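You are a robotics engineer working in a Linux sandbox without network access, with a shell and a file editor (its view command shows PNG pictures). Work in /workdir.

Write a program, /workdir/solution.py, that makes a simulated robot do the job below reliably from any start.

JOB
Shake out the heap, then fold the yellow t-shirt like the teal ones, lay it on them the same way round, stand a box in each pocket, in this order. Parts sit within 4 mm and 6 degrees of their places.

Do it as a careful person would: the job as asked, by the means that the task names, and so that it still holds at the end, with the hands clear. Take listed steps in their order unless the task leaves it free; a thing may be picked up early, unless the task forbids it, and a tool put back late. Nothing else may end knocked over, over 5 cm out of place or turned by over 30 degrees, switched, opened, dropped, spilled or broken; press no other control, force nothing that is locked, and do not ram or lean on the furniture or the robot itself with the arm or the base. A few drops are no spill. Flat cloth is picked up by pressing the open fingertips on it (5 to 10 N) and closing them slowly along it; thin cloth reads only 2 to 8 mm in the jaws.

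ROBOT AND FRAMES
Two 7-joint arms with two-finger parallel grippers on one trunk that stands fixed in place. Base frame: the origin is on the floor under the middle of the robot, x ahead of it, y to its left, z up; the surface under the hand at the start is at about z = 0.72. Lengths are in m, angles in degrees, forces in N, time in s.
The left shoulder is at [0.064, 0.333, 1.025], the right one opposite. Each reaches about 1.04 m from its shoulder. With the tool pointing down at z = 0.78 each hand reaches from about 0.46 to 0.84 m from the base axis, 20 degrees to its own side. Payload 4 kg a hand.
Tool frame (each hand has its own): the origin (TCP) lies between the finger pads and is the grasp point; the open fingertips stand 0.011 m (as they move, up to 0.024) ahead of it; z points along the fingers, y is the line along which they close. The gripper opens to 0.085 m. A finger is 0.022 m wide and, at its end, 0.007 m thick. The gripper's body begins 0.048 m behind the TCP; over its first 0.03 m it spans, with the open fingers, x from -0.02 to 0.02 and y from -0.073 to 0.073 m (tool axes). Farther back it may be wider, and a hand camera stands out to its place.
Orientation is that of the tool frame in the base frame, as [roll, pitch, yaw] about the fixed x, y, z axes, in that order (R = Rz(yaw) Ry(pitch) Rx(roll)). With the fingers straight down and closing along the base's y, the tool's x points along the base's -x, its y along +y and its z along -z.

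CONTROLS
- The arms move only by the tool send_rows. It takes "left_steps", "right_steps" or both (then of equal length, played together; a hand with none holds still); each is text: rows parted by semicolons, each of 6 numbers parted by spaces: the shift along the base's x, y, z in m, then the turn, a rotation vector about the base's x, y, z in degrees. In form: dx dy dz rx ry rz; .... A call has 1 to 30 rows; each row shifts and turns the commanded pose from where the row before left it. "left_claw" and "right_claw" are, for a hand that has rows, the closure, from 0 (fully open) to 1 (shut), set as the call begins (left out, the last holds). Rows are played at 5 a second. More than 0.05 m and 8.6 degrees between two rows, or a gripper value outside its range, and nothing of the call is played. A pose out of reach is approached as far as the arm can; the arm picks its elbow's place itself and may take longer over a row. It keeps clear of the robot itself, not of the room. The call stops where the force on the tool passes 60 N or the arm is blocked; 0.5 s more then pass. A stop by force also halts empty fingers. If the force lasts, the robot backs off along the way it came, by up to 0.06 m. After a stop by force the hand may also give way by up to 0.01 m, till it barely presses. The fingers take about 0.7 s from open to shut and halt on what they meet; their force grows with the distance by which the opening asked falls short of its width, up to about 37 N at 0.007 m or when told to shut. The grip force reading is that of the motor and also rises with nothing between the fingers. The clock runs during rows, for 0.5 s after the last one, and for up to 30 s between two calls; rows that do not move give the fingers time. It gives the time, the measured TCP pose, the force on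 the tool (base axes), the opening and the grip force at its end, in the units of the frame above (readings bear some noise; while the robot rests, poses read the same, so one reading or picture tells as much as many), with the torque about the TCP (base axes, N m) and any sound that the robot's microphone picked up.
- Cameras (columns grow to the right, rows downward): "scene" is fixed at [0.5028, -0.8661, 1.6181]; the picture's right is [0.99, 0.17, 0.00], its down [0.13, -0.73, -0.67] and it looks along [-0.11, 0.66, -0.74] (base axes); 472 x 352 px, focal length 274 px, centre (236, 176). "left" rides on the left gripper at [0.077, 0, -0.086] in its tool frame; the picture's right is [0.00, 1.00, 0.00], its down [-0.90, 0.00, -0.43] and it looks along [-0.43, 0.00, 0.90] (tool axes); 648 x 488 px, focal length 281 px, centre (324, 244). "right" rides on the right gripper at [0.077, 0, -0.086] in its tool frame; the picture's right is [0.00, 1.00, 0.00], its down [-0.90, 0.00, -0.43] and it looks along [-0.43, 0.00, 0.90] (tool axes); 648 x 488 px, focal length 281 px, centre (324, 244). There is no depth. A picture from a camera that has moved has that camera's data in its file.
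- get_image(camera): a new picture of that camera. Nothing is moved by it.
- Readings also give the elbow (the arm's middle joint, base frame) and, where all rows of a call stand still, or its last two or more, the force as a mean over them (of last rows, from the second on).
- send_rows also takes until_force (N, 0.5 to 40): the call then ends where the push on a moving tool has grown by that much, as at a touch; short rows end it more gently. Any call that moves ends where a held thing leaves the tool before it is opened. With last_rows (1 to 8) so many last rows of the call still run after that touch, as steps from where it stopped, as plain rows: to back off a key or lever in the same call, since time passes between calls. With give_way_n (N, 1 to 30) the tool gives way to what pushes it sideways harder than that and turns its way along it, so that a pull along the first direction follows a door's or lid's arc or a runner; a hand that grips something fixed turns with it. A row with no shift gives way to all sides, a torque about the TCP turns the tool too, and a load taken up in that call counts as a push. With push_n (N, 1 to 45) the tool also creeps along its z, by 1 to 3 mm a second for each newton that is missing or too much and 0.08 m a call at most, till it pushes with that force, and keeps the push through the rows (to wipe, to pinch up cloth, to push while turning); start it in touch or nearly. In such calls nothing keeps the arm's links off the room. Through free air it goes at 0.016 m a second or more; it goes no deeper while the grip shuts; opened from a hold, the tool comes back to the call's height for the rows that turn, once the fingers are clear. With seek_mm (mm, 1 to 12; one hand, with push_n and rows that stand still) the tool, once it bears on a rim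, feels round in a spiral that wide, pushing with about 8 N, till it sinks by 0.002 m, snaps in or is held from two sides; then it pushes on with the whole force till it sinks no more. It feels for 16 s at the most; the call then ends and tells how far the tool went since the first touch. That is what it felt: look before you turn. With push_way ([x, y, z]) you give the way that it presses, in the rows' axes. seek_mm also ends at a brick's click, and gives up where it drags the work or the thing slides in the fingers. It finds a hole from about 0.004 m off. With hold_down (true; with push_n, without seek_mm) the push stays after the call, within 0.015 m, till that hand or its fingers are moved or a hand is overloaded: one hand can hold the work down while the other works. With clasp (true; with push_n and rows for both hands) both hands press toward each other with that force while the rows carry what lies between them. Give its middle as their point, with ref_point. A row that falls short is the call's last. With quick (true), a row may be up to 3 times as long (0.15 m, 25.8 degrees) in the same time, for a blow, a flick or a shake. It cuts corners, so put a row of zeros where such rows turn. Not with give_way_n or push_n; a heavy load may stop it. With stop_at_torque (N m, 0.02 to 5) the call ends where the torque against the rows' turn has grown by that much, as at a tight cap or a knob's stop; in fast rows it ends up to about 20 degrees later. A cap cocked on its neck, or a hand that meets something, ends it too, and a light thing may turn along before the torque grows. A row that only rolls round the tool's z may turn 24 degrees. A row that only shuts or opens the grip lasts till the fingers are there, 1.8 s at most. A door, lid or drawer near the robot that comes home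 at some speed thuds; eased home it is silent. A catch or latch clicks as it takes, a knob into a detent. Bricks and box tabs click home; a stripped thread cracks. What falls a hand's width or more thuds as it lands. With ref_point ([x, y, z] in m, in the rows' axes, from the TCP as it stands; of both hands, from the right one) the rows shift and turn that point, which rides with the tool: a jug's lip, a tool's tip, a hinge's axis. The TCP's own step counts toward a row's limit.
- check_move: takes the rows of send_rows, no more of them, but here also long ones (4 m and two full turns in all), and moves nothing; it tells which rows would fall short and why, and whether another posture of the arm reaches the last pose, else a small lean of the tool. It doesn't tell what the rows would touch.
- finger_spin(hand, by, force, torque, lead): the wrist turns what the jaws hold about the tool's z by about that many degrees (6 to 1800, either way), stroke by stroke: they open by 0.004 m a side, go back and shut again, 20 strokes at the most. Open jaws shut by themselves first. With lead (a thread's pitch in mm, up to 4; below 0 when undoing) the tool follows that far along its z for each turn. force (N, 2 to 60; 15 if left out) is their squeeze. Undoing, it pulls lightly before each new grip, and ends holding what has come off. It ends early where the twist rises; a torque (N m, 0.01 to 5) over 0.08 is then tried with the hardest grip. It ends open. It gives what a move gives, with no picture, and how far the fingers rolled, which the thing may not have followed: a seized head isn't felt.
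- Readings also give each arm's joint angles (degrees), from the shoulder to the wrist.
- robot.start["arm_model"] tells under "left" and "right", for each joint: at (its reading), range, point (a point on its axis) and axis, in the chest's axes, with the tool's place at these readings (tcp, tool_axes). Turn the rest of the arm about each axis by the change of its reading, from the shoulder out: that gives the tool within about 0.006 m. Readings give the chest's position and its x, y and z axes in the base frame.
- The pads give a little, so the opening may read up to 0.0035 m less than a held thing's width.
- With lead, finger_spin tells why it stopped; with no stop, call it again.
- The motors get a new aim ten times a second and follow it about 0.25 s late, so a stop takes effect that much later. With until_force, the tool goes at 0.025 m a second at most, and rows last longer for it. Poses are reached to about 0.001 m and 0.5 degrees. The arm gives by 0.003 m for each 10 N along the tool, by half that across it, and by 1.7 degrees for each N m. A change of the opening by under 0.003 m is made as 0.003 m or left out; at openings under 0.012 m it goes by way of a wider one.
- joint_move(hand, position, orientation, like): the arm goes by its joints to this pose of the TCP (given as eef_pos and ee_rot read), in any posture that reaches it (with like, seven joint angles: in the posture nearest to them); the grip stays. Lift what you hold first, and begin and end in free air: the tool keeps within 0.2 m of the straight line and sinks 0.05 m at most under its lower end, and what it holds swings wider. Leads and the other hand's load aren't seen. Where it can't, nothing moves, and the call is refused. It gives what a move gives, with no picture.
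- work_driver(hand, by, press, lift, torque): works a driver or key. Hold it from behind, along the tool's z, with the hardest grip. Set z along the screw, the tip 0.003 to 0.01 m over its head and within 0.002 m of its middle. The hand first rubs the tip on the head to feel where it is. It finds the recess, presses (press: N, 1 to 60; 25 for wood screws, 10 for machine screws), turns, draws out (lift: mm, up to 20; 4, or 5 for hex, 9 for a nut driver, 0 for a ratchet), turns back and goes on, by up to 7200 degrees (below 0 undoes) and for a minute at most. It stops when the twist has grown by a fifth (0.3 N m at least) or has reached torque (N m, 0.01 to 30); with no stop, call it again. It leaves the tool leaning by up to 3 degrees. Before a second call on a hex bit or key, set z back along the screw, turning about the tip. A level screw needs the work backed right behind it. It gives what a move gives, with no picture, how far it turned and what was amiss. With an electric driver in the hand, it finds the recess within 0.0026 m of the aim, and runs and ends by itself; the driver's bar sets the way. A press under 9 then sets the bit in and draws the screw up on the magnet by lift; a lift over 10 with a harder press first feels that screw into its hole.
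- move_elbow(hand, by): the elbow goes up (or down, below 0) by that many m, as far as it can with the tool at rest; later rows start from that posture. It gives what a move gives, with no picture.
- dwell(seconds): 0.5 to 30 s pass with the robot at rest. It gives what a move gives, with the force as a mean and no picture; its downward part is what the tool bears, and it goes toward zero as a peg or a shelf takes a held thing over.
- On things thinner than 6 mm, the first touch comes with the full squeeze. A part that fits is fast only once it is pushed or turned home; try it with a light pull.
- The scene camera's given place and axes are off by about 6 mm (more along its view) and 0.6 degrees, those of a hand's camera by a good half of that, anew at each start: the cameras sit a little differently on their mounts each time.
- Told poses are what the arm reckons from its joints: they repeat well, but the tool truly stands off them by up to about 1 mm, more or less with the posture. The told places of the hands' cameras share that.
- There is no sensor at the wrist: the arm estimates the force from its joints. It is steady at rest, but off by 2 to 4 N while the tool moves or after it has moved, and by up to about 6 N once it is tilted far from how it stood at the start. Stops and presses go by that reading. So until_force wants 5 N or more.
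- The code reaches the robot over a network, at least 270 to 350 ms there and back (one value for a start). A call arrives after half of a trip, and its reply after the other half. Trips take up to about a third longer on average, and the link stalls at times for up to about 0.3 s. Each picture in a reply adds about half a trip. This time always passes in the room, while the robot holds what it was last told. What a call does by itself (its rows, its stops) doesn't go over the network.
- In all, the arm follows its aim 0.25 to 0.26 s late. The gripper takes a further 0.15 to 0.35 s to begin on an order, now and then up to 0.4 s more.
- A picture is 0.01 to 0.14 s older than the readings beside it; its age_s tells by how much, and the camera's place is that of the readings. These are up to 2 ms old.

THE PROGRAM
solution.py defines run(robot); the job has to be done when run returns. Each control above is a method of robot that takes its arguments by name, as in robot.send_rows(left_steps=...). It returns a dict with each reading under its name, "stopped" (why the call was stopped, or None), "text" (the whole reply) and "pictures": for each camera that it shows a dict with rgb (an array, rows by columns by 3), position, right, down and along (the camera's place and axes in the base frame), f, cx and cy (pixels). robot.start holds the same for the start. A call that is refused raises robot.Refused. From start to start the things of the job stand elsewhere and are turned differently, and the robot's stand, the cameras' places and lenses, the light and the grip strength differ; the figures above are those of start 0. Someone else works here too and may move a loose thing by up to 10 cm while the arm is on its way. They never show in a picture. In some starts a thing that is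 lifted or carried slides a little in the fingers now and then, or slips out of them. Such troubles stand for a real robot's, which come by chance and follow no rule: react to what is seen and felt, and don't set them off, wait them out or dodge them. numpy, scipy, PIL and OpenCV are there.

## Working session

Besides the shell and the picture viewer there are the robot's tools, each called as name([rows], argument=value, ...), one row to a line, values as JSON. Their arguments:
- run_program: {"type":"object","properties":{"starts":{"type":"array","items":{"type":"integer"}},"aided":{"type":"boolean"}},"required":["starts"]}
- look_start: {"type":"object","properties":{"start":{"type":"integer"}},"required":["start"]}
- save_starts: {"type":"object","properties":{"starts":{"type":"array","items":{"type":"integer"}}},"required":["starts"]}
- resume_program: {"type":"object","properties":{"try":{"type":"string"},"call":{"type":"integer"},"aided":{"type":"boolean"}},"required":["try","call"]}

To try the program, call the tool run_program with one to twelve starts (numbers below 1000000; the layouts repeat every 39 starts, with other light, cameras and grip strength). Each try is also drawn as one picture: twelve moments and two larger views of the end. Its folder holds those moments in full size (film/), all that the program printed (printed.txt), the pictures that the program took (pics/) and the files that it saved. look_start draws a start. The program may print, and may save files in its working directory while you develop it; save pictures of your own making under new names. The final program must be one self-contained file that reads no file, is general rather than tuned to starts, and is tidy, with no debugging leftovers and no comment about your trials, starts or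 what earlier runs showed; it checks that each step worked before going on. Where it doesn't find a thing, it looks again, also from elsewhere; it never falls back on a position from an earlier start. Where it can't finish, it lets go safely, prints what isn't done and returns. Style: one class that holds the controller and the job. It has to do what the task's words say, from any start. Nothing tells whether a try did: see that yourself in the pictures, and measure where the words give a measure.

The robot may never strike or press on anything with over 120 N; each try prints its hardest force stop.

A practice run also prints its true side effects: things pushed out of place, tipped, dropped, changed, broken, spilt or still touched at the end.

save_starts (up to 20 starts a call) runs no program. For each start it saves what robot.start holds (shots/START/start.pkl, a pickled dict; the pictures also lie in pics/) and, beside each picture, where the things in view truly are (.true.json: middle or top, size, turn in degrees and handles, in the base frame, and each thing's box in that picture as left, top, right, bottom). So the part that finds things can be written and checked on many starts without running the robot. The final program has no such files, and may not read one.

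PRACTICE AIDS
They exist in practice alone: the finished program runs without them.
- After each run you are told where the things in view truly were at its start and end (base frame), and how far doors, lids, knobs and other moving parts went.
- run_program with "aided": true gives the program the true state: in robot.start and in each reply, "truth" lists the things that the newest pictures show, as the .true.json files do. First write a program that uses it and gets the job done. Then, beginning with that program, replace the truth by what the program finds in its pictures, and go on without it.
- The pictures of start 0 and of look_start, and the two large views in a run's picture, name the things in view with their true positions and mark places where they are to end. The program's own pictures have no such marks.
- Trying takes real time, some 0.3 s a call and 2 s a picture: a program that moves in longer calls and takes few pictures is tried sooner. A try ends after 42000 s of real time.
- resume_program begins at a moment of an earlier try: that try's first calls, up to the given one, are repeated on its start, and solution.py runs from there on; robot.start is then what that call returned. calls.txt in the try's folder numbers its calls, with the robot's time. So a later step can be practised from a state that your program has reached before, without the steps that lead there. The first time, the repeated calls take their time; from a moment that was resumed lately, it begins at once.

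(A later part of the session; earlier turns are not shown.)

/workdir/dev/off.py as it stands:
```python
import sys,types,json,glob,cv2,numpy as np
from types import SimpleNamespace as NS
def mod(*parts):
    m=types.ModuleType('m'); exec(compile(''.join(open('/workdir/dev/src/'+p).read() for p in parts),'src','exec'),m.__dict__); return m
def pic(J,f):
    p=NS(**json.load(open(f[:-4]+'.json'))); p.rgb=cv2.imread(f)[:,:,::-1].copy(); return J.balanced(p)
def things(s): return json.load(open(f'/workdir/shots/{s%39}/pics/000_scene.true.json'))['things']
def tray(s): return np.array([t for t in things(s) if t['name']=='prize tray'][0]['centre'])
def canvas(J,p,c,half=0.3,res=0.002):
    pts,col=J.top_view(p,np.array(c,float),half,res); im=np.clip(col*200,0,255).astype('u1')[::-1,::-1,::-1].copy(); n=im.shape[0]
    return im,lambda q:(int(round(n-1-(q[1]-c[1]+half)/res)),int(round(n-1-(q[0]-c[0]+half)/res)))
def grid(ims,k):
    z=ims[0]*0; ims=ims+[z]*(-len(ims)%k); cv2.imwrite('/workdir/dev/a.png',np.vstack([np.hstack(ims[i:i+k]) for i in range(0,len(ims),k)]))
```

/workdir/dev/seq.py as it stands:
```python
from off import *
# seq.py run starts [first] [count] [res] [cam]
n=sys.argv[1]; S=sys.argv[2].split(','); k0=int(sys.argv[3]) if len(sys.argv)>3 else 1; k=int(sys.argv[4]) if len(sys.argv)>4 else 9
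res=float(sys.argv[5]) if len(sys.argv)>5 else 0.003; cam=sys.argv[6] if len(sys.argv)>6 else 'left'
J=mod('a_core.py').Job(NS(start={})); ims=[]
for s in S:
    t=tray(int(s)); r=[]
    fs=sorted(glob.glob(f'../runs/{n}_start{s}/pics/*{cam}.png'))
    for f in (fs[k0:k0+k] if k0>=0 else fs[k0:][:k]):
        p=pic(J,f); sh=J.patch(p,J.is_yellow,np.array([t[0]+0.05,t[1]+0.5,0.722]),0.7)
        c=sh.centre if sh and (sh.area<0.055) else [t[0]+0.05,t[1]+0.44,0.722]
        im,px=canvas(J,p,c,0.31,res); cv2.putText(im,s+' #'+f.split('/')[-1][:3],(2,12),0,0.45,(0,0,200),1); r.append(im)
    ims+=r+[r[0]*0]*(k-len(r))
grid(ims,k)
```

run_program(starts=[3,8,14,27,9,25,28,13,2,21,11,6], aided=true)

```text
start 3: the program ran to its end; ended at 318 s after 112 calls; force stops 0; side effects: none; picture: runs/011_start3/film.png
truly, at the start (base frame, m): yellow t-shirt middle [0.764, 0.536, 0.752], its own corners (two of the hem, then the upper outer ends) [[0.767, 0.457, 0.721], [0.76, 0.529, 0.721], [0.863, 0.584, 0.721], [0.686, 0.482, 0.721]], the middle of its top edge [0.788, 0.62, 0.725], 21% lying open; wafer cube box middle [0.338, -0.485, 0.757], turned 3.0 degrees; wafer cube box middle [0.446, -0.479, 0.757], turned -89.0 degrees; wafer cube box middle [0.509, -0.524, 0.757], turned 10.0 degrees; wafer cube box middle [0.619, -0.462, 0.757], turned 24.0 degrees; wafer cube box middle [0.653, -0.537, 0.755], turned -118.0 degrees; cubes board middle [0.506, -0.478, 0.723], turned -89.0 degrees; prize tray middle [0.51, -0.28, 0.733], turned -90.0 degrees; folded teal t-shirt middle [0.567, -0.278, 0.755], turned -90.0 degrees; folded teal t-shirt middle [0.57, -0.282, 0.734], turned -90.0 degrees; near empty carton flap middle [0.829, -0.184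, 1.004], turned to 212.0 degrees (shut 0.0, open 190.0)
truly, at the end (base frame, m): yellow t-shirt middle [0.628, 0.065, 0.754], its own corners (two of the hem, then the upper outer ends) [[0.724, 0.105, 0.721], [0.584, 0.101, 0.724], [0.558, 0.03, 0.726], [0.612, 0.113, 0.763]], the middle of its top edge [0.649, 0.073, 0.722], 20% lying open; wafer cube box middle [0.338, -0.485, 0.757], turned 3.0 degrees; wafer cube box middle [0.446, -0.479, 0.757], turned -89.0 degrees; wafer cube box middle [0.509, -0.524, 0.757], turned 10.0 degrees; wafer cube box middle [0.619, -0.462, 0.757], turned 24.0 degrees; wafer cube box middle [0.653, -0.537, 0.755], turned -118.0 degrees; prize tray middle [0.51, -0.28, 0.733], turned -90.0 degrees; folded teal t-shirt middle [0.567, -0.278, 0.755], turned -90.0 degrees; folded teal t-shirt middle [0.57, -0.282, 0.734], turned -90.0 degrees; barcode reader power key middle [0.38, 0.562, 0.763], slid to -0.0 (shut 0.0, open 0.002); barcode reader clear key middle [0.366, 0.538, 0.763], slid to -0.0 (shut 0.0, open 0.002); barcode reader middle [0.39, 0.54, 0.742], turned -30.0 degrees; cubes board middle [0.506, -0.478, 0.723], turned -89.0 degrees; orange wafer pack middle [0.402, 0.738, 0.752], turned 3.0 degrees; chocolate wafer pack middle [0.4, 0.74, 0.731], turned -2.0 degrees; strawberry wafer pack middle [0.57, 0.685, 0.731], turned -86.0 degrees
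truly, parts that move: near empty carton flap turns from 0 (shut) to 190 (open) degrees: 212 at the start, 212 to 212 on the way, 212 at the end; barcode reader clear key slides from 0 (shut) to 2 (open) mm: -0 at the start, -0 to -0 on the way, -0 at the end; barcode reader power key slides from 0 (shut) to 2 (open) mm: -0 at the start, -0 to -0 on the way, -0 at the end

start 8: the program ran to its end; ended at 214 s after 68 calls; force stops 0; side effects: none; picture: runs/011_start8/film.png
truly, at the start (base frame, m): yellow t-shirt middle [0.707, 0.553, 0.752], its own corners (two of the hem, then the upper outer ends) [[0.698, 0.474, 0.721], [0.703, 0.547, 0.721], [0.813, 0.585, 0.721], [0.622, 0.512, 0.721]], the middle of its top edge [0.744, 0.632, 0.725], 21% lying open; wafer cube box middle [0.324, -0.475, 0.757], turned -92.0 degrees; wafer cube box middle [0.39, -0.475, 0.757], turned -90.0 degrees; wafer cube box middle [0.439, -0.497, 0.757], turned -99.0 degrees; wafer cube box middle [0.546, -0.457, 0.757], turned 30.0 degrees; wafer cube box middle [0.584, -0.537, 0.755], turned -59.0 degrees; cubes board middle [0.45, -0.475, 0.723], turned -90.0 degrees; folded teal t-shirt middle [0.517, -0.278, 0.755], turned -90.0 degrees; folded teal t-shirt middle [0.52, -0.282, 0.734], turned -90.0 degrees; prize tray middle [0.46, -0.28, 0.733], turned -90.0 degrees; strawberry wafer multipack middle [0.801, -0.506, 0.977], turned 87.0 degrees; pandan wafer multipack middle [0.801, -0.509, 0.889], turned 87.0 degrees; left full carton flap middle [0.534, -0.805, 1.122], turned to 243.0 degrees (shut 0.0, open 190.0); near empty carton flap middle [0.779, -0.185, 1.004], turned to 212.0 degrees (shut 0.0, open 190.0); strawberry wafer multipack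 middle [0.867, -0.508, 0.977], turned 87.0 degrees; pandan wafer multipack middle [0.788, -0.72, 0.889], turned 87.0 degrees
truly, at the end (base frame, m): yellow t-shirt middle [0.52, 0.158, 0.735], its own corners (two of the hem, then the upper outer ends) [[0.448, 0.047, 0.722], [0.56, 0.133, 0.729], [0.515, 0.413, 0.735], [0.538, -0.005, 0.721]], the middle of its top edge [0.648, 0.205, 0.724], 41% lying open; wafer cube box middle [0.324, -0.475, 0.757], turned -92.0 degrees; wafer cube box middle [0.39, -0.475, 0.757], turned -90.0 degrees; wafer cube box middle [0.439, -0.497, 0.757], turned -99.0 degrees; wafer cube box middle [0.546, -0.457, 0.757], turned 30.0 degrees; wafer cube box middle [0.584, -0.537, 0.755], turned -59.0 degrees; barcode reader power key middle [0.33, 0.562, 0.763], slid to -0.0 (shut 0.0, open 0.002); barcode reader clear key middle [0.316, 0.538, 0.763], slid to -0.0 (shut 0.0, open 0.002); folded teal t-shirt middle [0.517, -0.278, 0.755], turned -90.0 degrees; barcode reader middle [0.34, 0.54, 0.742], turned -30.0 degrees; prize tray middle [0.46, -0.28, 0.733], turned -90.0 degrees; orange wafer pack middle [0.352, 0.738, 0.752], turned 3.0 degrees; folded teal t-shirt middle [0.52, -0.282, 0.734], turned -90.0 degrees; strawberry wafer pack middle [0.52, 0.685, 0.731], turned -86.0 degrees; near empty carton flap middle [0.779, -0.185, 1.004], turned to 212.0 degrees (shut 0.0, open 190.0); chocolate wafer pack middle [0.35, 0.74, 0.731], turned -2.0 degrees
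truly, parts that move: left full carton flap turns from 0 (shut) to 190 (open) degrees: 243 at the start, 243 to 243 on the way, 243 at the end; near empty carton flap turns from 0 (shut) to 190 (open) degrees: 212 at the start, 212 to 212 on the way, 212 at the end; barcode reader clear key slides from 0 (shut) to 2 (open) mm: -0 at the start, -0 to -0 on the way, -0 at the end; barcode reader power key slides from 0 (shut) to 2 (open) mm: -0 at the start, -0 to -0 on the way, -0 at the end

start 14: the program ran to its end; ended at 205 s after 69 calls; force stops 0; side effects: none; picture: runs/011_start14/film.png
truly, at the start (base frame, m): yellow t-shirt middle [0.763, 0.504, 0.752], its own corners (two of the hem, then the upper outer ends) [[0.784, 0.427, 0.721], [0.762, 0.496, 0.721], [0.849, 0.573, 0.721], [0.7, 0.434, 0.721]], the middle of its top edge [0.768, 0.591, 0.725], 21% lying open; wafer cube box middle [0.346, -0.555, 0.757], turned 138.0 degrees; wafer cube box middle [0.418, -0.533, 0.757], turned -78.0 degrees; wafer cube box middle [0.554, -0.573, 0.757], turned -93.0 degrees; wafer cube box middle [0.576, -0.494, 0.757], turned 90.0 degrees; wafer cube box middle [0.638, -0.525, 0.757], turned -90.0 degrees; cubes board middle [0.5, -0.525, 0.723], turned -90.0 degrees; folded teal t-shirt middle [0.567, -0.328, 0.755], turned -90.0 degrees; prize tray middle [0.51, -0.33, 0.733], turned -90.0 degrees; folded teal t-shirt middle [0.57, -0.332, 0.734], turned -90.0 degrees
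truly, at the end (base frame, m): yellow t-shirt middle [0.521, 0.113, 0.726], its own corners (two of the hem, then the upper outer ends) [[0.745, -0.027, 0.735], [0.724, 0.269, 0.737], [0.439, 0.273, 0.721], [0.474, -0.052, 0.721]], the middle of its top edge [0.328, 0.1, 0.722], 88% lying open; wafer cube box middle [0.346, -0.555, 0.757], turned 138.0 degrees; wafer cube box middle [0.418, -0.533, 0.757], turned -78.0 degrees; wafer cube box middle [0.554, -0.573, 0.757], turned -93.0 degrees; wafer cube box middle [0.576, -0.494, 0.757], turned 90.0 degrees; wafer cube box middle [0.638, -0.525, 0.757], turned -90.0 degrees; barcode reader power key middle [0.38, 0.512, 0.763], slid to -0.0 (shut 0.0, open 0.002); barcode reader clear key middle [0.366, 0.488, 0.763], slid to -0.0 (shut 0.0, open 0.002); barcode reader middle [0.39, 0.49, 0.742], turned -30.0 degrees; folded teal t-shirt middle [0.567, -0.328, 0.755], turned -90.0 degrees; prize tray middle [0.51, -0.33, 0.733], turned -90.0 degrees; orange wafer pack middle [0.402, 0.688, 0.752], turned 3.0 degrees; folded teal t-shirt middle [0.57, -0.332, 0.734], turned -90.0 degrees; chocolate wafer pack middle [0.4, 0.69, 0.731], turned -2.0 degrees; near empty carton flap middle [0.829, -0.235, 1.004], turned to 212.0 degrees (shut 0.0, open 190.0); strawberry wafer pack middle [0.57, 0.635, 0.731], turned -86.0 degrees
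truly, parts that move: near empty carton flap turns from 0 (shut) to 190 (open) degrees: 212 at the start, 212 to 212 on the way, 212 at the end; barcode reader clear key slides from 0 (shut) to 2 (open) mm: -0 at the start, -0 to -0 on the way, -0 at the end; barcode reader power key slides from 0 (shut) to 2 (open) mm: -0 at the start, -0 to -0 on the way, -0 at the end

start 27: the program ran to its end; ended at 206 s after 69 calls; force stops 0; side effects: none; picture: runs/011_start27/film.png
truly, at the start (base frame, m): yellow t-shirt middle [0.74, 0.522, 0.752], its own corners (two of the hem, then the upper outer ends) [[0.748, 0.443, 0.721], [0.737, 0.516, 0.721], [0.836, 0.577, 0.721], [0.665, 0.464, 0.721]], the middle of its top edge [0.758, 0.608, 0.725], 21% lying open; wafer cube box middle [0.373, -0.514, 0.757], turned 22.0 degrees; wafer cube box middle [0.447, -0.506, 0.757], turned 69.0 degrees; wafer cube box middle [0.514, -0.494, 0.757], turned -20.0 degrees; wafer cube box middle [0.571, -0.503, 0.757], turned -99.0 degrees; wafer cube box middle [0.563, -0.57, 0.754], turned 179.0 degrees; cubes board middle [0.499, -0.494, 0.723], turned -97.0 degrees; folded teal t-shirt middle [0.567, -0.278, 0.755], turned -90.0 degrees; prize tray middle [0.51, -0.28, 0.733], turned -90.0 degrees; folded teal t-shirt middle [0.57, -0.282, 0.734], turned -90.0 degrees; strawberry wafer multipack middle [0.851, -0.506, 0.977], turned 87.0 degrees; pandan wafer multipack middle [0.851, -0.508, 0.889], turned 87.0 degrees; near empty carton flap middle [0.829, -0.184, 1.004], turned to 212.0 degrees (shut 0.0, open 190.0)
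truly, at the end (base frame, m): yellow t-shirt middle [0.532, 0.178, 0.726], its own corners (two of the hem, then the upper outer ends) [[0.693, 0.023, 0.726], [0.691, 0.313, 0.727], [0.411, 0.375, 0.727], [0.421, -0.023, 0.751]], the middle of its top edge [0.341, 0.185, 0.722], 83% lying open; wafer cube box middle [0.373, -0.514, 0.757], turned 22.0 degrees; wafer cube box middle [0.447, -0.506, 0.757], turned 69.0 degrees; wafer cube box middle [0.514, -0.494, 0.757], turned -20.0 degrees; wafer cube box middle [0.571, -0.503, 0.757], turned -99.0 degrees; wafer cube box middle [0.563, -0.57, 0.754], turned 179.0 degrees; barcode reader power key middle [0.38, 0.562, 0.763], slid to -0.0 (shut 0.0, open 0.002); barcode reader clear key middle [0.366, 0.538, 0.763], slid to -0.0 (shut 0.0, open 0.002); barcode reader middle [0.39, 0.54, 0.742], turned -30.0 degrees; folded teal t-shirt middle [0.567, -0.278, 0.755], turned -90.0 degrees; prize tray middle [0.51, -0.28, 0.733], turned -90.0 degrees; orange wafer pack middle [0.402, 0.738, 0.752], turned 3.0 degrees; folded teal t-shirt middle [0.57, -0.282, 0.734], turned -90.0 degrees; chocolate wafer pack middle [0.4, 0.74, 0.731], turned -2.0 degrees; near empty carton flap middle [0.829, -0.184, 1.004], turned to 212.0 degrees (shut 0.0, open 190.0); strawberry wafer pack middle [0.57, 0.685, 0.731], turned -86.0 degrees
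truly, parts that move: near empty carton flap turns from 0 (shut) to 190 (open) degrees: 212 at the start, 212 to 212 on the way, 212 at the end; barcode reader clear key slides from 0 (shut) to 2 (open) mm: -0 at the start, -0 to -0 on the way, -0 at the end; barcode reader power key slides from 0 (shut) to 2 (open) mm: -0 at the start, -0 to -0 on the way, -0 at the end

start 9: the program ran to its end; ended at 217 s after 68 calls; force stops 0; side effects: none; picture: runs/011_start9/film.png
truly, at the start (base frame, m): yellow t-shirt middle [0.73, 0.542, 0.752], its own corners (two of the hem, then the upper outer ends) [[0.747, 0.465, 0.721], [0.728, 0.535, 0.721], [0.82, 0.607, 0.721], [0.663, 0.476, 0.721]], the middle of its top edge [0.74, 0.629, 0.725], 20% lying open; wafer cube box middle [0.332, -0.483, 0.757], turned 173.0 degrees; wafer cube box middle [0.403, -0.505, 0.757], turned -86.0 degrees; wafer cube box middle [0.469, -0.5, 0.757], turned -84.0 degrees; wafer cube box middle [0.528, -0.503, 0.757], turned 75.0 degrees; wafer cube box middle [0.601, -0.491, 0.757], turned -86.0 degrees; left full carton flap middle [0.534, -0.805, 1.122], turned to 243.0 degrees (shut 0.0, open 190.0); cubes board middle [0.463, -0.501, 0.723], turned -86.0 degrees; near empty carton flap middle [0.779, -0.185, 1.004], turned to 212.0 degrees (shut 0.0, open 190.0); pandan wafer multipack middle [0.801, -0.509, 0.889], turned 87.0 degrees; pandan wafer multipack middle [0.788, -0.72, 0.889], turned 87.0 degrees; folded teal t-shirt middle [0.517, -0.278, 0.755], turned -90.0 degrees; folded teal t-shirt middle [0.52, -0.282, 0.734], turned -90.0 degrees; prize tray middle [0.46, -0.28, 0.733], turned -90.0 degrees; blue crate middle [0.926, -0.661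, 1.022], turned -93.0 degrees
truly, at the end (base frame, m): yellow t-shirt middle [0.498, 0.177, 0.725], its own corners (two of the hem, then the upper outer ends) [[0.714, 0.026, 0.742], [0.718, 0.316, 0.733], [0.387, 0.384, 0.728], [0.372, -0.014, 0.721]], the middle of its top edge [0.304, 0.179, 0.722], 92% lying open; wafer cube box middle [0.332, -0.483, 0.757], turned 173.0 degrees; wafer cube box middle [0.403, -0.505, 0.757], turned -86.0 degrees; wafer cube box middle [0.469, -0.5, 0.757], turned -84.0 degrees; wafer cube box middle [0.528, -0.503, 0.757], turned 75.0 degrees; wafer cube box middle [0.601, -0.491, 0.757], turned -86.0 degrees; barcode reader power key middle [0.33, 0.562, 0.763], slid to -0.0 (shut 0.0, open 0.002); barcode reader clear key middle [0.316, 0.538, 0.763], slid to -0.0 (shut 0.0, open 0.002); folded teal t-shirt middle [0.517, -0.278, 0.755], turned -90.0 degrees; barcode reader middle [0.34, 0.54, 0.742], turned -30.0 degrees; prize tray middle [0.46, -0.28, 0.733], turned -90.0 degrees; folded teal t-shirt middle [0.52, -0.282, 0.734], turned -90.0 degrees; orange wafer pack middle [0.352, 0.738, 0.752], turned 3.0 degrees; strawberry wafer pack middle [0.52, 0.685, 0.731], turned -86.0 degrees; near empty carton flap middle [0.779, -0.185, 1.004], turned to 212.0 degrees (shut 0.0, open 190.0); chocolate wafer pack middle [0.35, 0.74, 0.731], turned -2.0 degrees
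truly, parts that move: left full carton flap turns from 0 (shut) to 190 (open) degrees: 243 at the start, 243 to 243 on the way, 243 at the end; near empty carton flap turns from 0 (shut) to 190 (open) degrees: 212 at the start, 212 to 212 on the way, 212 at the end; barcode reader clear key slides from 0 (shut) to 2 (open) mm: -0 at the start, -0 to -0 on the way, -0 at the end; barcode reader power key slides from 0 (shut) to 2 (open) mm: -0 at the start, -0 to -0 on the way, -0 at the end

start 25: the program ran to its end; ended at 200 s after 71 calls; force stops 0; side effects: none; picture: runs/011_start25/film.png
truly, at the start (base frame, m): yellow t-shirt middle [0.751, 0.5, 0.752], its own corners (two of the hem, then the upper outer ends) [[0.741, 0.422, 0.721], [0.746, 0.494, 0.721], [0.856, 0.531, 0.721], [0.665, 0.46, 0.721]], the middle of its top edge [0.788, 0.579, 0.725], 21% lying open; wafer cube box middle [0.353, -0.501, 0.757], turned -39.0 degrees; wafer cube box middle [0.42, -0.57, 0.757], turned 135.0 degrees; wafer cube box middle [0.654, -0.52, 0.757], turned 174.0 degrees; wafer cube box middle [0.559, -0.535, 0.757], turned -96.0 degrees; wafer cube box middle [0.63, -0.585, 0.757], turned 77.0 degrees; cubes board middle [0.487, -0.531, 0.723], turned -94.0 degrees; prize tray middle [0.51, -0.33, 0.733], turned -90.0 degrees; folded teal t-shirt middle [0.567, -0.328, 0.755], turned -90.0 degrees; folded teal t-shirt middle [0.57, -0.332, 0.734], turned -90.0 degrees; strawberry wafer multipack middle [0.851, -0.556, 0.977], turned 87.0 degrees
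truly, at the end (base frame, m): yellow t-shirt middle [0.596, 0.152, 0.729], its own corners (two of the hem, then the upper outer ends) [[0.672, -0.121, 0.74], [0.469, 0.072, 0.722], [0.603, 0.319, 0.732], [0.429, 0.101, 0.732]], the middle of its top edge [0.577, 0.309, 0.738], 54% lying open; wafer cube box middle [0.353, -0.501, 0.757], turned -39.0 degrees; wafer cube box middle [0.42, -0.57, 0.757], turned 135.0 degrees; wafer cube box middle [0.654, -0.52, 0.757], turned 174.0 degrees; wafer cube box middle [0.559, -0.535, 0.757], turned -96.0 degrees; wafer cube box middle [0.63, -0.585, 0.757], turned 77.0 degrees; barcode reader power key middle [0.38, 0.512, 0.763], slid to -0.0 (shut 0.0, open 0.002); barcode reader clear key middle [0.366, 0.488, 0.763], slid to -0.0 (shut 0.0, open 0.002); barcode reader middle [0.39, 0.49, 0.742], turned -30.0 degrees; folded teal t-shirt middle [0.567, -0.328, 0.755], turned -90.0 degrees; prize tray middle [0.51, -0.33, 0.733], turned -90.0 degrees; orange wafer pack middle [0.402, 0.688, 0.752], turned 3.0 degrees; folded teal t-shirt middle [0.57, -0.332, 0.734], turned -90.0 degrees; chocolate wafer pack middle [0.4, 0.69, 0.731], turned -2.0 degrees; near empty carton flap middle [0.829, -0.235, 1.004], turned to 212.0 degrees (shut 0.0, open 190.0); strawberry wafer pack middle [0.57, 0.635, 0.731], turned -86.0 degrees
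truly, parts that move: near empty carton flap turns from 0 (shut) to 190 (open) degrees: 212 at the start, 212 to 212 on the way, 212 at the end; barcode reader clear key slides from 0 (shut) to 2 (open) mm: -0 at the start, -0 to -0 on the way, -0 at the end; barcode reader power key slides from 0 (shut) to 2 (open) mm: -0 at the start, -0 to -0 on the way, -0 at the end

start 28: the program ran to its end; ended at 200 s after 71 calls; force stops 0; side effects: none; picture: runs/011_start28/film.png
truly, at the start (base frame, m): yellow t-shirt middle [0.766, 0.524, 0.752], its own corners (two of the hem, then the upper outer ends) [[0.799, 0.452, 0.721], [0.766, 0.517, 0.721], [0.84, 0.606, 0.721], [0.715, 0.445, 0.721]], the middle of its top edge [0.757, 0.611, 0.725], 21% lying open; wafer cube box middle [0.374, -0.475, 0.757], turned -92.0 degrees; wafer cube box middle [0.44, -0.507, 0.757], turned 176.0 degrees; wafer cube box middle [0.506, -0.475, 0.757], turned -88.0 degrees; wafer cube box middle [0.651, -0.449, 0.757], turned -121.0 degrees; wafer cube box middle [0.663, -0.516, 0.757], turned 3.0 degrees; folded teal t-shirt middle [0.567, -0.278, 0.755], turned -90.0 degrees; folded teal t-shirt middle [0.57, -0.282, 0.734], turned -90.0 degrees; cubes board middle [0.5, -0.475, 0.723], turned -90.0 degrees; prize tray middle [0.51, -0.28, 0.733], turned -90.0 degrees; strawberry wafer multipack middle [0.851, -0.506, 0.977], turned 87.0 degrees; near empty carton flap middle [0.829, -0.184, 1.004], turned to 212.0 degrees (shut 0.0, open 190.0); pandan wafer multipack middle [0.851, -0.508, 0.889], turned 87.0 degrees; strawberry wafer multipack middle [0.917, -0.508, 0.977], turned 87.0 degrees
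truly, at the end (base frame, m): yellow t-shirt middle [0.536, 0.182, 0.726], its own corners (two of the hem, then the upper outer ends) [[0.658, 0.02, 0.729], [0.68, 0.321, 0.734], [0.435, 0.4, 0.723], [0.437, -0.037, 0.721]], the middle of its top edge [0.348, 0.182, 0.722], 81% lying open; wafer cube box middle [0.374, -0.475, 0.757], turned -92.0 degrees; wafer cube box middle [0.44, -0.507, 0.757], turned 176.0 degrees; wafer cube box middle [0.506, -0.475, 0.757], turned -88.0 degrees; wafer cube box middle [0.651, -0.449, 0.757], turned -121.0 degrees; wafer cube box middle [0.663, -0.516, 0.757], turned 3.0 degrees; barcode reader power key middle [0.38, 0.562, 0.763], slid to -0.0 (shut 0.0, open 0.002); barcode reader clear key middle [0.366, 0.538, 0.763], slid to -0.0 (shut 0.0, open 0.002); barcode reader middle [0.39, 0.54, 0.742], turned -30.0 degrees; folded teal t-shirt middle [0.567, -0.278, 0.755], turned -90.0 degrees; orange wafer pack middle [0.402, 0.738, 0.752], turned 3.0 degrees; prize tray middle [0.51, -0.28, 0.733], turned -90.0 degrees; folded teal t-shirt middle [0.57, -0.282, 0.734], turned -90.0 degrees; chocolate wafer pack middle [0.4, 0.74, 0.731], turned -2.0 degrees; near empty carton flap middle [0.829, -0.184, 1.004], turned to 212.0 degrees (shut 0.0, open 190.0); strawberry wafer pack middle [0.57, 0.685, 0.731], turned -86.0 degrees
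truly, parts that move: near empty carton flap turns from 0 (shut) to 190 (open) degrees: 212 at the start, 212 to 212 on the way, 212 at the end; barcode reader clear key slides from 0 (shut) to 2 (open) mm: -0 at the start, -0 to -0 on the way, -0 at the end; barcode reader power key slides from 0 (shut) to 2 (open) mm: -0 at the start, -0 to -0 on the way, -0 at the end

start 13: the program ran to its end; ended at 219 s after 72 calls; force stops 0; side effects: none; picture: runs/011_start13/film.png
truly, at the start (base frame, m): yellow t-shirt middle [0.721, 0.595, 0.752], its own corners (two of the hem, then the upper outer ends) [[0.752, 0.521, 0.721], [0.72, 0.587, 0.721], [0.798, 0.674, 0.721], [0.667, 0.517, 0.721]], the middle of its top edge [0.715, 0.682, 0.725], 21% lying open; wafer cube box middle [0.261, -0.519, 0.737], turned -21.0 degrees; wafer cube box middle [0.387, -0.472, 0.757], turned -70.0 degrees; wafer cube box middle [0.456, -0.425, 0.757], turned -88.0 degrees; wafer cube box middle [0.516, -0.447, 0.757], turned 49.0 degrees; wafer cube box middle [0.613, -0.474, 0.757], turned 109.0 degrees; left full carton flap middle [0.534, -0.755, 1.122], turned to 243.0 degrees (shut 0.0, open 190.0); near empty carton flap middle [0.779, -0.134, 1.004], turned to 212.0 degrees (shut 0.0, open 190.0); cubes board middle [0.45, -0.425, 0.723], turned -90.0 degrees; strawberry wafer multipack middle [0.801, -0.456, 0.977], turned 87.0 degrees; pandan wafer multipack middle [0.801, -0.458, 0.889], turned 87.0 degrees; folded teal t-shirt middle [0.517, -0.228, 0.755], turned -90.0 degrees; strawberry wafer multipack middle [0.867, -0.458, 0.977], turned 87.0 degrees; pandan wafer multipack middle [0.788, -0.67, 0.889], turned 87.0 degrees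; folded teal t-shirt middle [0.52, -0.232, 0.734], turned -90.0 degrees; prize tray middle [0.46, -0.23, 0.733], turned -90.0 degrees
truly, at the end (base frame, m): yellow t-shirt middle [0.591, 0.244, 0.73], its own corners (two of the hem, then the upper outer ends) [[0.511, 0.159, 0.722], [0.667, -0.005, 0.733], [0.399, 0.191, 0.735], [0.649, 0.351, 0.721]], the middle of its top edge [0.549, 0.398, 0.726], 56% lying open; wafer cube box middle [0.261, -0.519, 0.737], turned -21.0 degrees; wafer cube box middle [0.387, -0.472, 0.757], turned -70.0 degrees; wafer cube box middle [0.456, -0.425, 0.757], turned -88.0 degrees; wafer cube box middle [0.516, -0.447, 0.757], turned 49.0 degrees; wafer cube box middle [0.613, -0.474, 0.757], turned 109.0 degrees; barcode reader power key middle [0.33, 0.612, 0.763], slid to -0.0 (shut 0.0, open 0.002); barcode reader clear key middle [0.316, 0.588, 0.763], slid to -0.0 (shut 0.0, open 0.002); folded teal t-shirt middle [0.517, -0.228, 0.755], turned -90.0 degrees; barcode reader middle [0.34, 0.59, 0.742], turned -30.0 degrees; prize tray middle [0.46, -0.23, 0.733], turned -90.0 degrees; folded teal t-shirt middle [0.52, -0.232, 0.734], turned -90.0 degrees; orange wafer pack middle [0.352, 0.788, 0.752], turned 3.0 degrees; strawberry wafer pack middle [0.52, 0.735, 0.731], turned -86.0 degrees; chocolate wafer pack middle [0.35, 0.79, 0.731], turned -2.0 degrees; near empty carton flap middle [0.779, -0.134, 1.004], turned to 212.0 degrees (shut 0.0, open 190.0)
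truly, parts that move: left full carton flap turns from 0 (shut) to 190 (open) degrees: 243 at the start, 243 to 243 on the way, 243 at the end; near empty carton flap turns from 0 (shut) to 190 (open) degrees: 212 at the start, 212 to 212 on the way, 212 at the end; barcode reader clear key slides from 0 (shut) to 2 (open) mm: -0 at the start, -0 to -0 on the way, -0 at the end; barcode reader power key slides from 0 (shut) to 2 (open) mm: -0 at the start, -0 to -0 on the way, -0 at the end

start 2: the program ran to its end; ended at 218 s after 71 calls; force stops 0; side effects: none; picture: runs/011_start2/film.png
truly, at the start (base frame, m): yellow t-shirt middle [0.695, 0.763, 0.752], its own corners (two of the hem, then the upper outer ends) [[0.69, 0.684, 0.721], [0.691, 0.757, 0.721], [0.799, 0.801, 0.721], [0.612, 0.717, 0.721]], the middle of its top edge [0.728, 0.844, 0.725], 20% lying open; wafer cube box middle [0.316, -0.285, 0.757], turned 94.0 degrees; wafer cube box middle [0.409, -0.278, 0.757], turned -93.0 degrees; wafer cube box middle [0.475, -0.282, 0.757], turned -91.0 degrees; wafer cube box middle [0.541, -0.286, 0.757], turned -95.0 degrees; wafer cube box middle [0.607, -0.289, 0.757], turned -93.0 degrees; folded teal t-shirt middle [0.517, -0.078, 0.755], turned -90.0 degrees; folded teal t-shirt middle [0.52, -0.082, 0.734], turned -90.0 degrees; cubes board middle [0.469, -0.282, 0.723], turned -93.0 degrees; prize tray middle [0.46, -0.08, 0.733], turned -90.0 degrees; strawberry wafer multipack middle [0.801, -0.306, 0.977], turned 87.0 degrees; near empty carton flap middle [0.779, 0.016, 1.004], turned to 212.0 degrees (shut 0.0, open 190.0); pandan wafer multipack middle [0.801, -0.308, 0.889], turned 87.0 degrees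; strawberry wafer multipack middle [0.867, -0.308, 0.977], turned 87.0 degrees; left full carton flap middle [0.534, -0.605, 1.122], turned to 243.0 degrees (shut 0.0, open 190.0); cardboard liner flap middle [0.942, -0.199, 0.94], turned to 93.0 degrees (shut 0.0, open 93.0)
truly, at the end (base frame, m): yellow t-shirt middle [0.605, 0.357, 0.728], its own corners (two of the hem, then the upper outer ends) [[0.674, 0.122, 0.721], [0.48, 0.287, 0.727], [0.653, 0.544, 0.735], [0.471, 0.26, 0.721]], the middle of its top edge [0.563, 0.499, 0.722], 47% lying open; wafer cube box middle [0.316, -0.285, 0.757], turned 94.0 degrees; wafer cube box middle [0.409, -0.278, 0.757], turned -93.0 degrees; wafer cube box middle [0.475, -0.282, 0.757], turned -91.0 degrees; wafer cube box middle [0.541, -0.286, 0.757], turned -95.0 degrees; wafer cube box middle [0.607, -0.289, 0.757], turned -93.0 degrees; barcode reader power key middle [0.33, 0.762, 0.763], slid to -0.0 (shut 0.0, open 0.002); barcode reader clear key middle [0.316, 0.738, 0.763], slid to -0.0 (shut 0.0, open 0.002); folded teal t-shirt middle [0.517, -0.078, 0.755], turned -90.0 degrees; barcode reader middle [0.34, 0.74, 0.742], turned -30.0 degrees; prize tray middle [0.46, -0.08, 0.733], turned -90.0 degrees; folded teal t-shirt middle [0.52, -0.082, 0.734], turned -90.0 degrees; orange wafer pack middle [0.352, 0.938, 0.752], turned 3.0 degrees; strawberry wafer pack middle [0.52, 0.885, 0.731], turned -86.0 degrees; near empty carton flap middle [0.779, 0.016, 1.004], turned to 212.0 degrees (shut 0.0, open 190.0); chocolate wafer pack middle [0.35, 0.94, 0.731], turned -2.0 degrees
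truly, parts that move: near empty carton flap turns from 0 (shut) to 190 (open) degrees: 212 at the start, 212 to 212 on the way, 212 at the end; left full carton flap turns from 0 (shut) to 190 (open) degrees: 243 at the start, 243 to 243 on the way, 243 at the end; cardboard liner flap turns from 0 (shut) to 93 (open) degrees: 93 at the start, 93 to 93 on the way, 93 at the end; barcode reader clear key slides from 0 (shut) to 2 (open) mm: -0 at the start, -0 to -0 on the way, -0 at the end; barcode reader power key slides from 0 (shut) to 2 (open) mm: -0 at the start, -0 to -0 on the way, -0 at the end

start 21: the program ran to its end; ended at 216 s after 69 calls; force stops 0; side effects: none; picture: runs/011_start21/film.png
truly, at the start (base frame, m): yellow t-shirt middle [0.704, 0.183, 0.752], its own corners (two of the hem, then the upper outer ends) [[0.716, 0.104, 0.721], [0.701, 0.176, 0.721], [0.797, 0.242, 0.721], [0.632, 0.121, 0.721]], the middle of its top edge [0.718, 0.269, 0.725], 21% lying open; wafer cube box middle [0.324, -0.775, 0.757], turned -92.0 degrees; wafer cube box middle [0.307, -0.88, 0.737], turned -3.0 degrees; wafer cube box middle [0.456, -0.804, 0.757], turned -74.0 degrees; wafer cube box middle [0.522, -0.775, 0.757], turned -92.0 degrees; wafer cube box middle [0.381, -0.782, 0.757], turned -114.0 degrees; cubes board middle [0.45, -0.775, 0.723], turned -90.0 degrees; prize tray middle [0.46, -0.58, 0.733], turned -90.0 degrees; folded teal t-shirt middle [0.517, -0.578, 0.755], turned -90.0 degrees; folded teal t-shirt middle [0.52, -0.582, 0.734], turned -90.0 degrees
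truly, at the end (base frame, m): yellow t-shirt middle [0.532, -0.132, 0.727], its own corners (two of the hem, then the upper outer ends) [[0.339, -0.304, 0.722], [0.323, 0.017, 0.722], [0.599, 0.076, 0.735], [0.602, -0.338, 0.74]], the middle of its top edge [0.614, -0.125, 0.726], 78% lying open; wafer cube box middle [0.324, -0.775, 0.757], turned -92.0 degrees; wafer cube box middle [0.307, -0.88, 0.737], turned -3.0 degrees; wafer cube box middle [0.456, -0.804, 0.757], turned -74.0 degrees; wafer cube box middle [0.522, -0.775, 0.757], turned -92.0 degrees; wafer cube box middle [0.381, -0.782, 0.757], turned -114.0 degrees; barcode reader power key middle [0.33, 0.262, 0.763], slid to -0.0 (shut 0.0, open 0.002); barcode reader clear key middle [0.316, 0.238, 0.763], slid to -0.0 (shut 0.0, open 0.002); folded teal t-shirt middle [0.517, -0.578, 0.755], turned -90.0 degrees; barcode reader middle [0.34, 0.24, 0.742], turned -30.0 degrees; prize tray middle [0.46, -0.58, 0.733], turned -90.0 degrees; orange wafer pack middle [0.352, 0.438, 0.752], turned 3.0 degrees; folded teal t-shirt middle [0.52, -0.582, 0.734], turned -90.0 degrees; strawberry wafer pack middle [0.52, 0.385, 0.731], turned -86.0 degrees; chocolate wafer pack middle [0.35, 0.44, 0.731], turned -2.0 degrees; near empty carton flap middle [0.779, -0.485, 1.004], turned to 212.0 degrees (shut 0.0, open 190.0)
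truly, parts that move: near empty carton flap turns from 0 (shut) to 190 (open) degrees: 212 at the start, 212 to 212 on the way, 212 at the end; barcode reader clear key slides from 0 (shut) to 2 (open) mm: -0 at the start, -0 to -0 on the way, -0 at the end; barcode reader power key slides from 0 (shut) to 2 (open) mm: -0 at the start, -0 to -0 on the way, -0 at the end

start 11: the program ran to its end; ended at 208 s after 71 calls; force stops 0; side effects: none; picture: runs/011_start11/film.png
truly, at the start (base frame, m): yellow t-shirt middle [0.854, 0.601, 0.752], its own corners (two of the hem, then the upper outer ends) [[0.856, 0.522, 0.721], [0.85, 0.594, 0.721], [0.954, 0.648, 0.721], [0.775, 0.548, 0.721]], the middle of its top edge [0.879, 0.685, 0.725], 21% lying open; wafer cube box middle [0.45, -0.428, 0.757], turned -94.0 degrees; wafer cube box middle [0.527, -0.402, 0.757], turned -114.0 degrees; wafer cube box middle [0.529, -0.476, 0.757], turned 155.0 degrees; wafer cube box middle [0.648, -0.435, 0.757], turned -94.0 degrees; wafer cube box middle [0.741, -0.414, 0.757], turned -111.0 degrees; prize tray middle [0.61, -0.23, 0.733], turned -90.0 degrees; folded teal t-shirt middle [0.667, -0.229, 0.755], turned -90.0 degrees; cubes board middle [0.576, -0.433, 0.723], turned -92.0 degrees; folded teal t-shirt middle [0.67, -0.232, 0.734], turned -90.0 degrees; near empty carton flap middle [0.929, -0.135, 1.004], turned to 212.0 degrees (shut 0.0, open 190.0)
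truly, at the end (base frame, m): yellow t-shirt middle [0.622, 0.206, 0.738], its own corners (two of the hem, then the upper outer ends) [[0.572, 0.096, 0.724], [0.671, 0.243, 0.732], [0.627, 0.457, 0.735], [0.65, 0.044, 0.721]], the middle of its top edge [0.65, 0.259, 0.721], 31% lying open; wafer cube box middle [0.45, -0.428, 0.757], turned -94.0 degrees; wafer cube box middle [0.527, -0.402, 0.757], turned -114.0 degrees; wafer cube box middle [0.529, -0.476, 0.757], turned 155.0 degrees; wafer cube box middle [0.648, -0.435, 0.757], turned -94.0 degrees; wafer cube box middle [0.741, -0.414, 0.757], turned -111.0 degrees; barcode reader power key middle [0.48, 0.612, 0.763], slid to -0.0 (shut 0.0, open 0.002); barcode reader clear key middle [0.466, 0.588, 0.763], slid to -0.0 (shut 0.0, open 0.002); folded teal t-shirt middle [0.667, -0.229, 0.755], turned -90.0 degrees; barcode reader middle [0.49, 0.59, 0.742], turned -30.0 degrees; prize tray middle [0.61, -0.23, 0.733], turned -90.0 degrees; folded teal t-shirt middle [0.67, -0.232, 0.734], turned -90.0 degrees; orange wafer pack middle [0.502, 0.788, 0.752], turned 3.0 degrees; chocolate wafer pack middle [0.5, 0.79, 0.731], turned -2.0 degrees; near empty carton flap middle [0.929, -0.135, 1.004], turned to 212.0 degrees (shut 0.0, open 190.0); cubes board middle [0.576, -0.433, 0.723], turned -92.0 degrees
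truly, parts that move: near empty carton flap turns from 0 (shut) to 190 (open) degrees: 212 at the start, 212 to 212 on the way, 212 at the end; barcode reader clear key slides from 0 (shut) to 2 (open) mm: -0 at the start, -0 to -0 on the way, -0 at the end; barcode reader power key slides from 0 (shut) to 2 (open) mm: -0 at the start, -0 to -0 on the way, -0 at the end

start 6: the program ran to its end; ended at 212 s after 70 calls; force stops 0; side effects: none; picture: runs/011_start6/film.png
truly, at the start (base frame, m): yellow t-shirt middle [0.674, 0.443, 0.752], its own corners (two of the hem, then the upper outer ends) [[0.704, 0.369, 0.721], [0.673, 0.435, 0.721], [0.752, 0.521, 0.721], [0.619, 0.366, 0.721]], the middle of its top edge [0.67, 0.53, 0.725], 21% lying open; wafer cube box middle [0.258, -0.601, 0.757], turned 153.0 degrees; wafer cube box middle [0.339, -0.578, 0.757], turned 79.0 degrees; wafer cube box middle [0.408, -0.596, 0.757], turned -90.0 degrees; wafer cube box middle [0.478, -0.634, 0.757], turned -107.0 degrees; wafer cube box middle [0.54, -0.601, 0.757], turned -92.0 degrees; strawberry wafer multipack middle [0.751, -0.606, 0.977], turned 87.0 degrees; pandan wafer multipack middle [0.751, -0.609, 0.889], turned 87.0 degrees; cubes board middle [0.402, -0.596, 0.723], turned -92.0 degrees; folded teal t-shirt middle [0.467, -0.378, 0.755], turned -90.0 degrees; strawberry wafer multipack middle [0.817, -0.608, 0.977], turned 87.0 degrees; folded teal t-shirt middle [0.47, -0.382, 0.734], turned -90.0 degrees; near empty carton flap middle [0.729, -0.285, 1.004], turned to 212.0 degrees (shut 0.0, open 190.0); pandan wafer multipack middle [0.738, -0.82, 0.889], turned 87.0 degrees; prize tray middle [0.41, -0.38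, 0.733], turned -90.0 degrees; strawberry wafer multipack middle [0.883, -0.614, 0.977], turned 87.0 degrees
truly, at the end (base frame, m): yellow t-shirt middle [0.536, 0.056, 0.727], its own corners (two of the hem, then the upper outer ends) [[0.531, -0.121, 0.731], [0.362, 0.01, 0.722], [0.506, 0.286, 0.728], [0.445, -0.052, 0.721]], the middle of its top edge [0.538, 0.187, 0.722], 57% lying open; wafer cube box middle [0.258, -0.601, 0.757], turned 153.0 degrees; wafer cube box middle [0.339, -0.578, 0.757], turned 79.0 degrees; wafer cube box middle [0.408, -0.596, 0.757], turned -90.0 degrees; wafer cube box middle [0.478, -0.634, 0.757], turned -107.0 degrees; wafer cube box middle [0.54, -0.601, 0.757], turned -92.0 degrees; folded teal t-shirt middle [0.467, -0.378, 0.755], turned -90.0 degrees; barcode reader power key middle [0.28, 0.462, 0.763], slid to -0.0 (shut 0.0, open 0.002); prize tray middle [0.41, -0.38, 0.733], turned -90.0 degrees; barcode reader clear key middle [0.266, 0.438, 0.763], slid to -0.0 (shut 0.0, open 0.002); strawberry wafer pack middle [0.47, 0.585, 0.731], turned -86.0 degrees; folded teal t-shirt middle [0.47, -0.382, 0.734], turned -90.0 degrees; barcode reader middle [0.29, 0.44, 0.742], turned -30.0 degrees; orange wafer pack middle [0.302, 0.638, 0.752], turned 3.0 degrees; near empty carton flap middle [0.729, -0.285, 1.004], turned to 212.0 degrees (shut 0.0, open 190.0); chocolate wafer pack middle [0.3, 0.64, 0.731], turned -2.0 degrees
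truly, parts that move: near empty carton flap turns from 0 (shut) to 190 (open) degrees: 212 at the start, 212 to 212 on the way, 212 at the end; barcode reader clear key slides from 0 (shut) to 2 (open) mm: -0 at the start, -0 to -0 on the way, -0 at the end; barcode reader power key slides from 0 (shut) to 2 (open) mm: -0 at the start, -0 to -0 on the way, -0 at the end
```

```bash
cd /workdir/dev; python3 seq.py 011 3,8,14,27,9,25 3 6 0.0025; cp a.png b.png; python3 seq.py 011 28,13,2,21,11,6 3 6 0.0025
```

```text
(no output)
```

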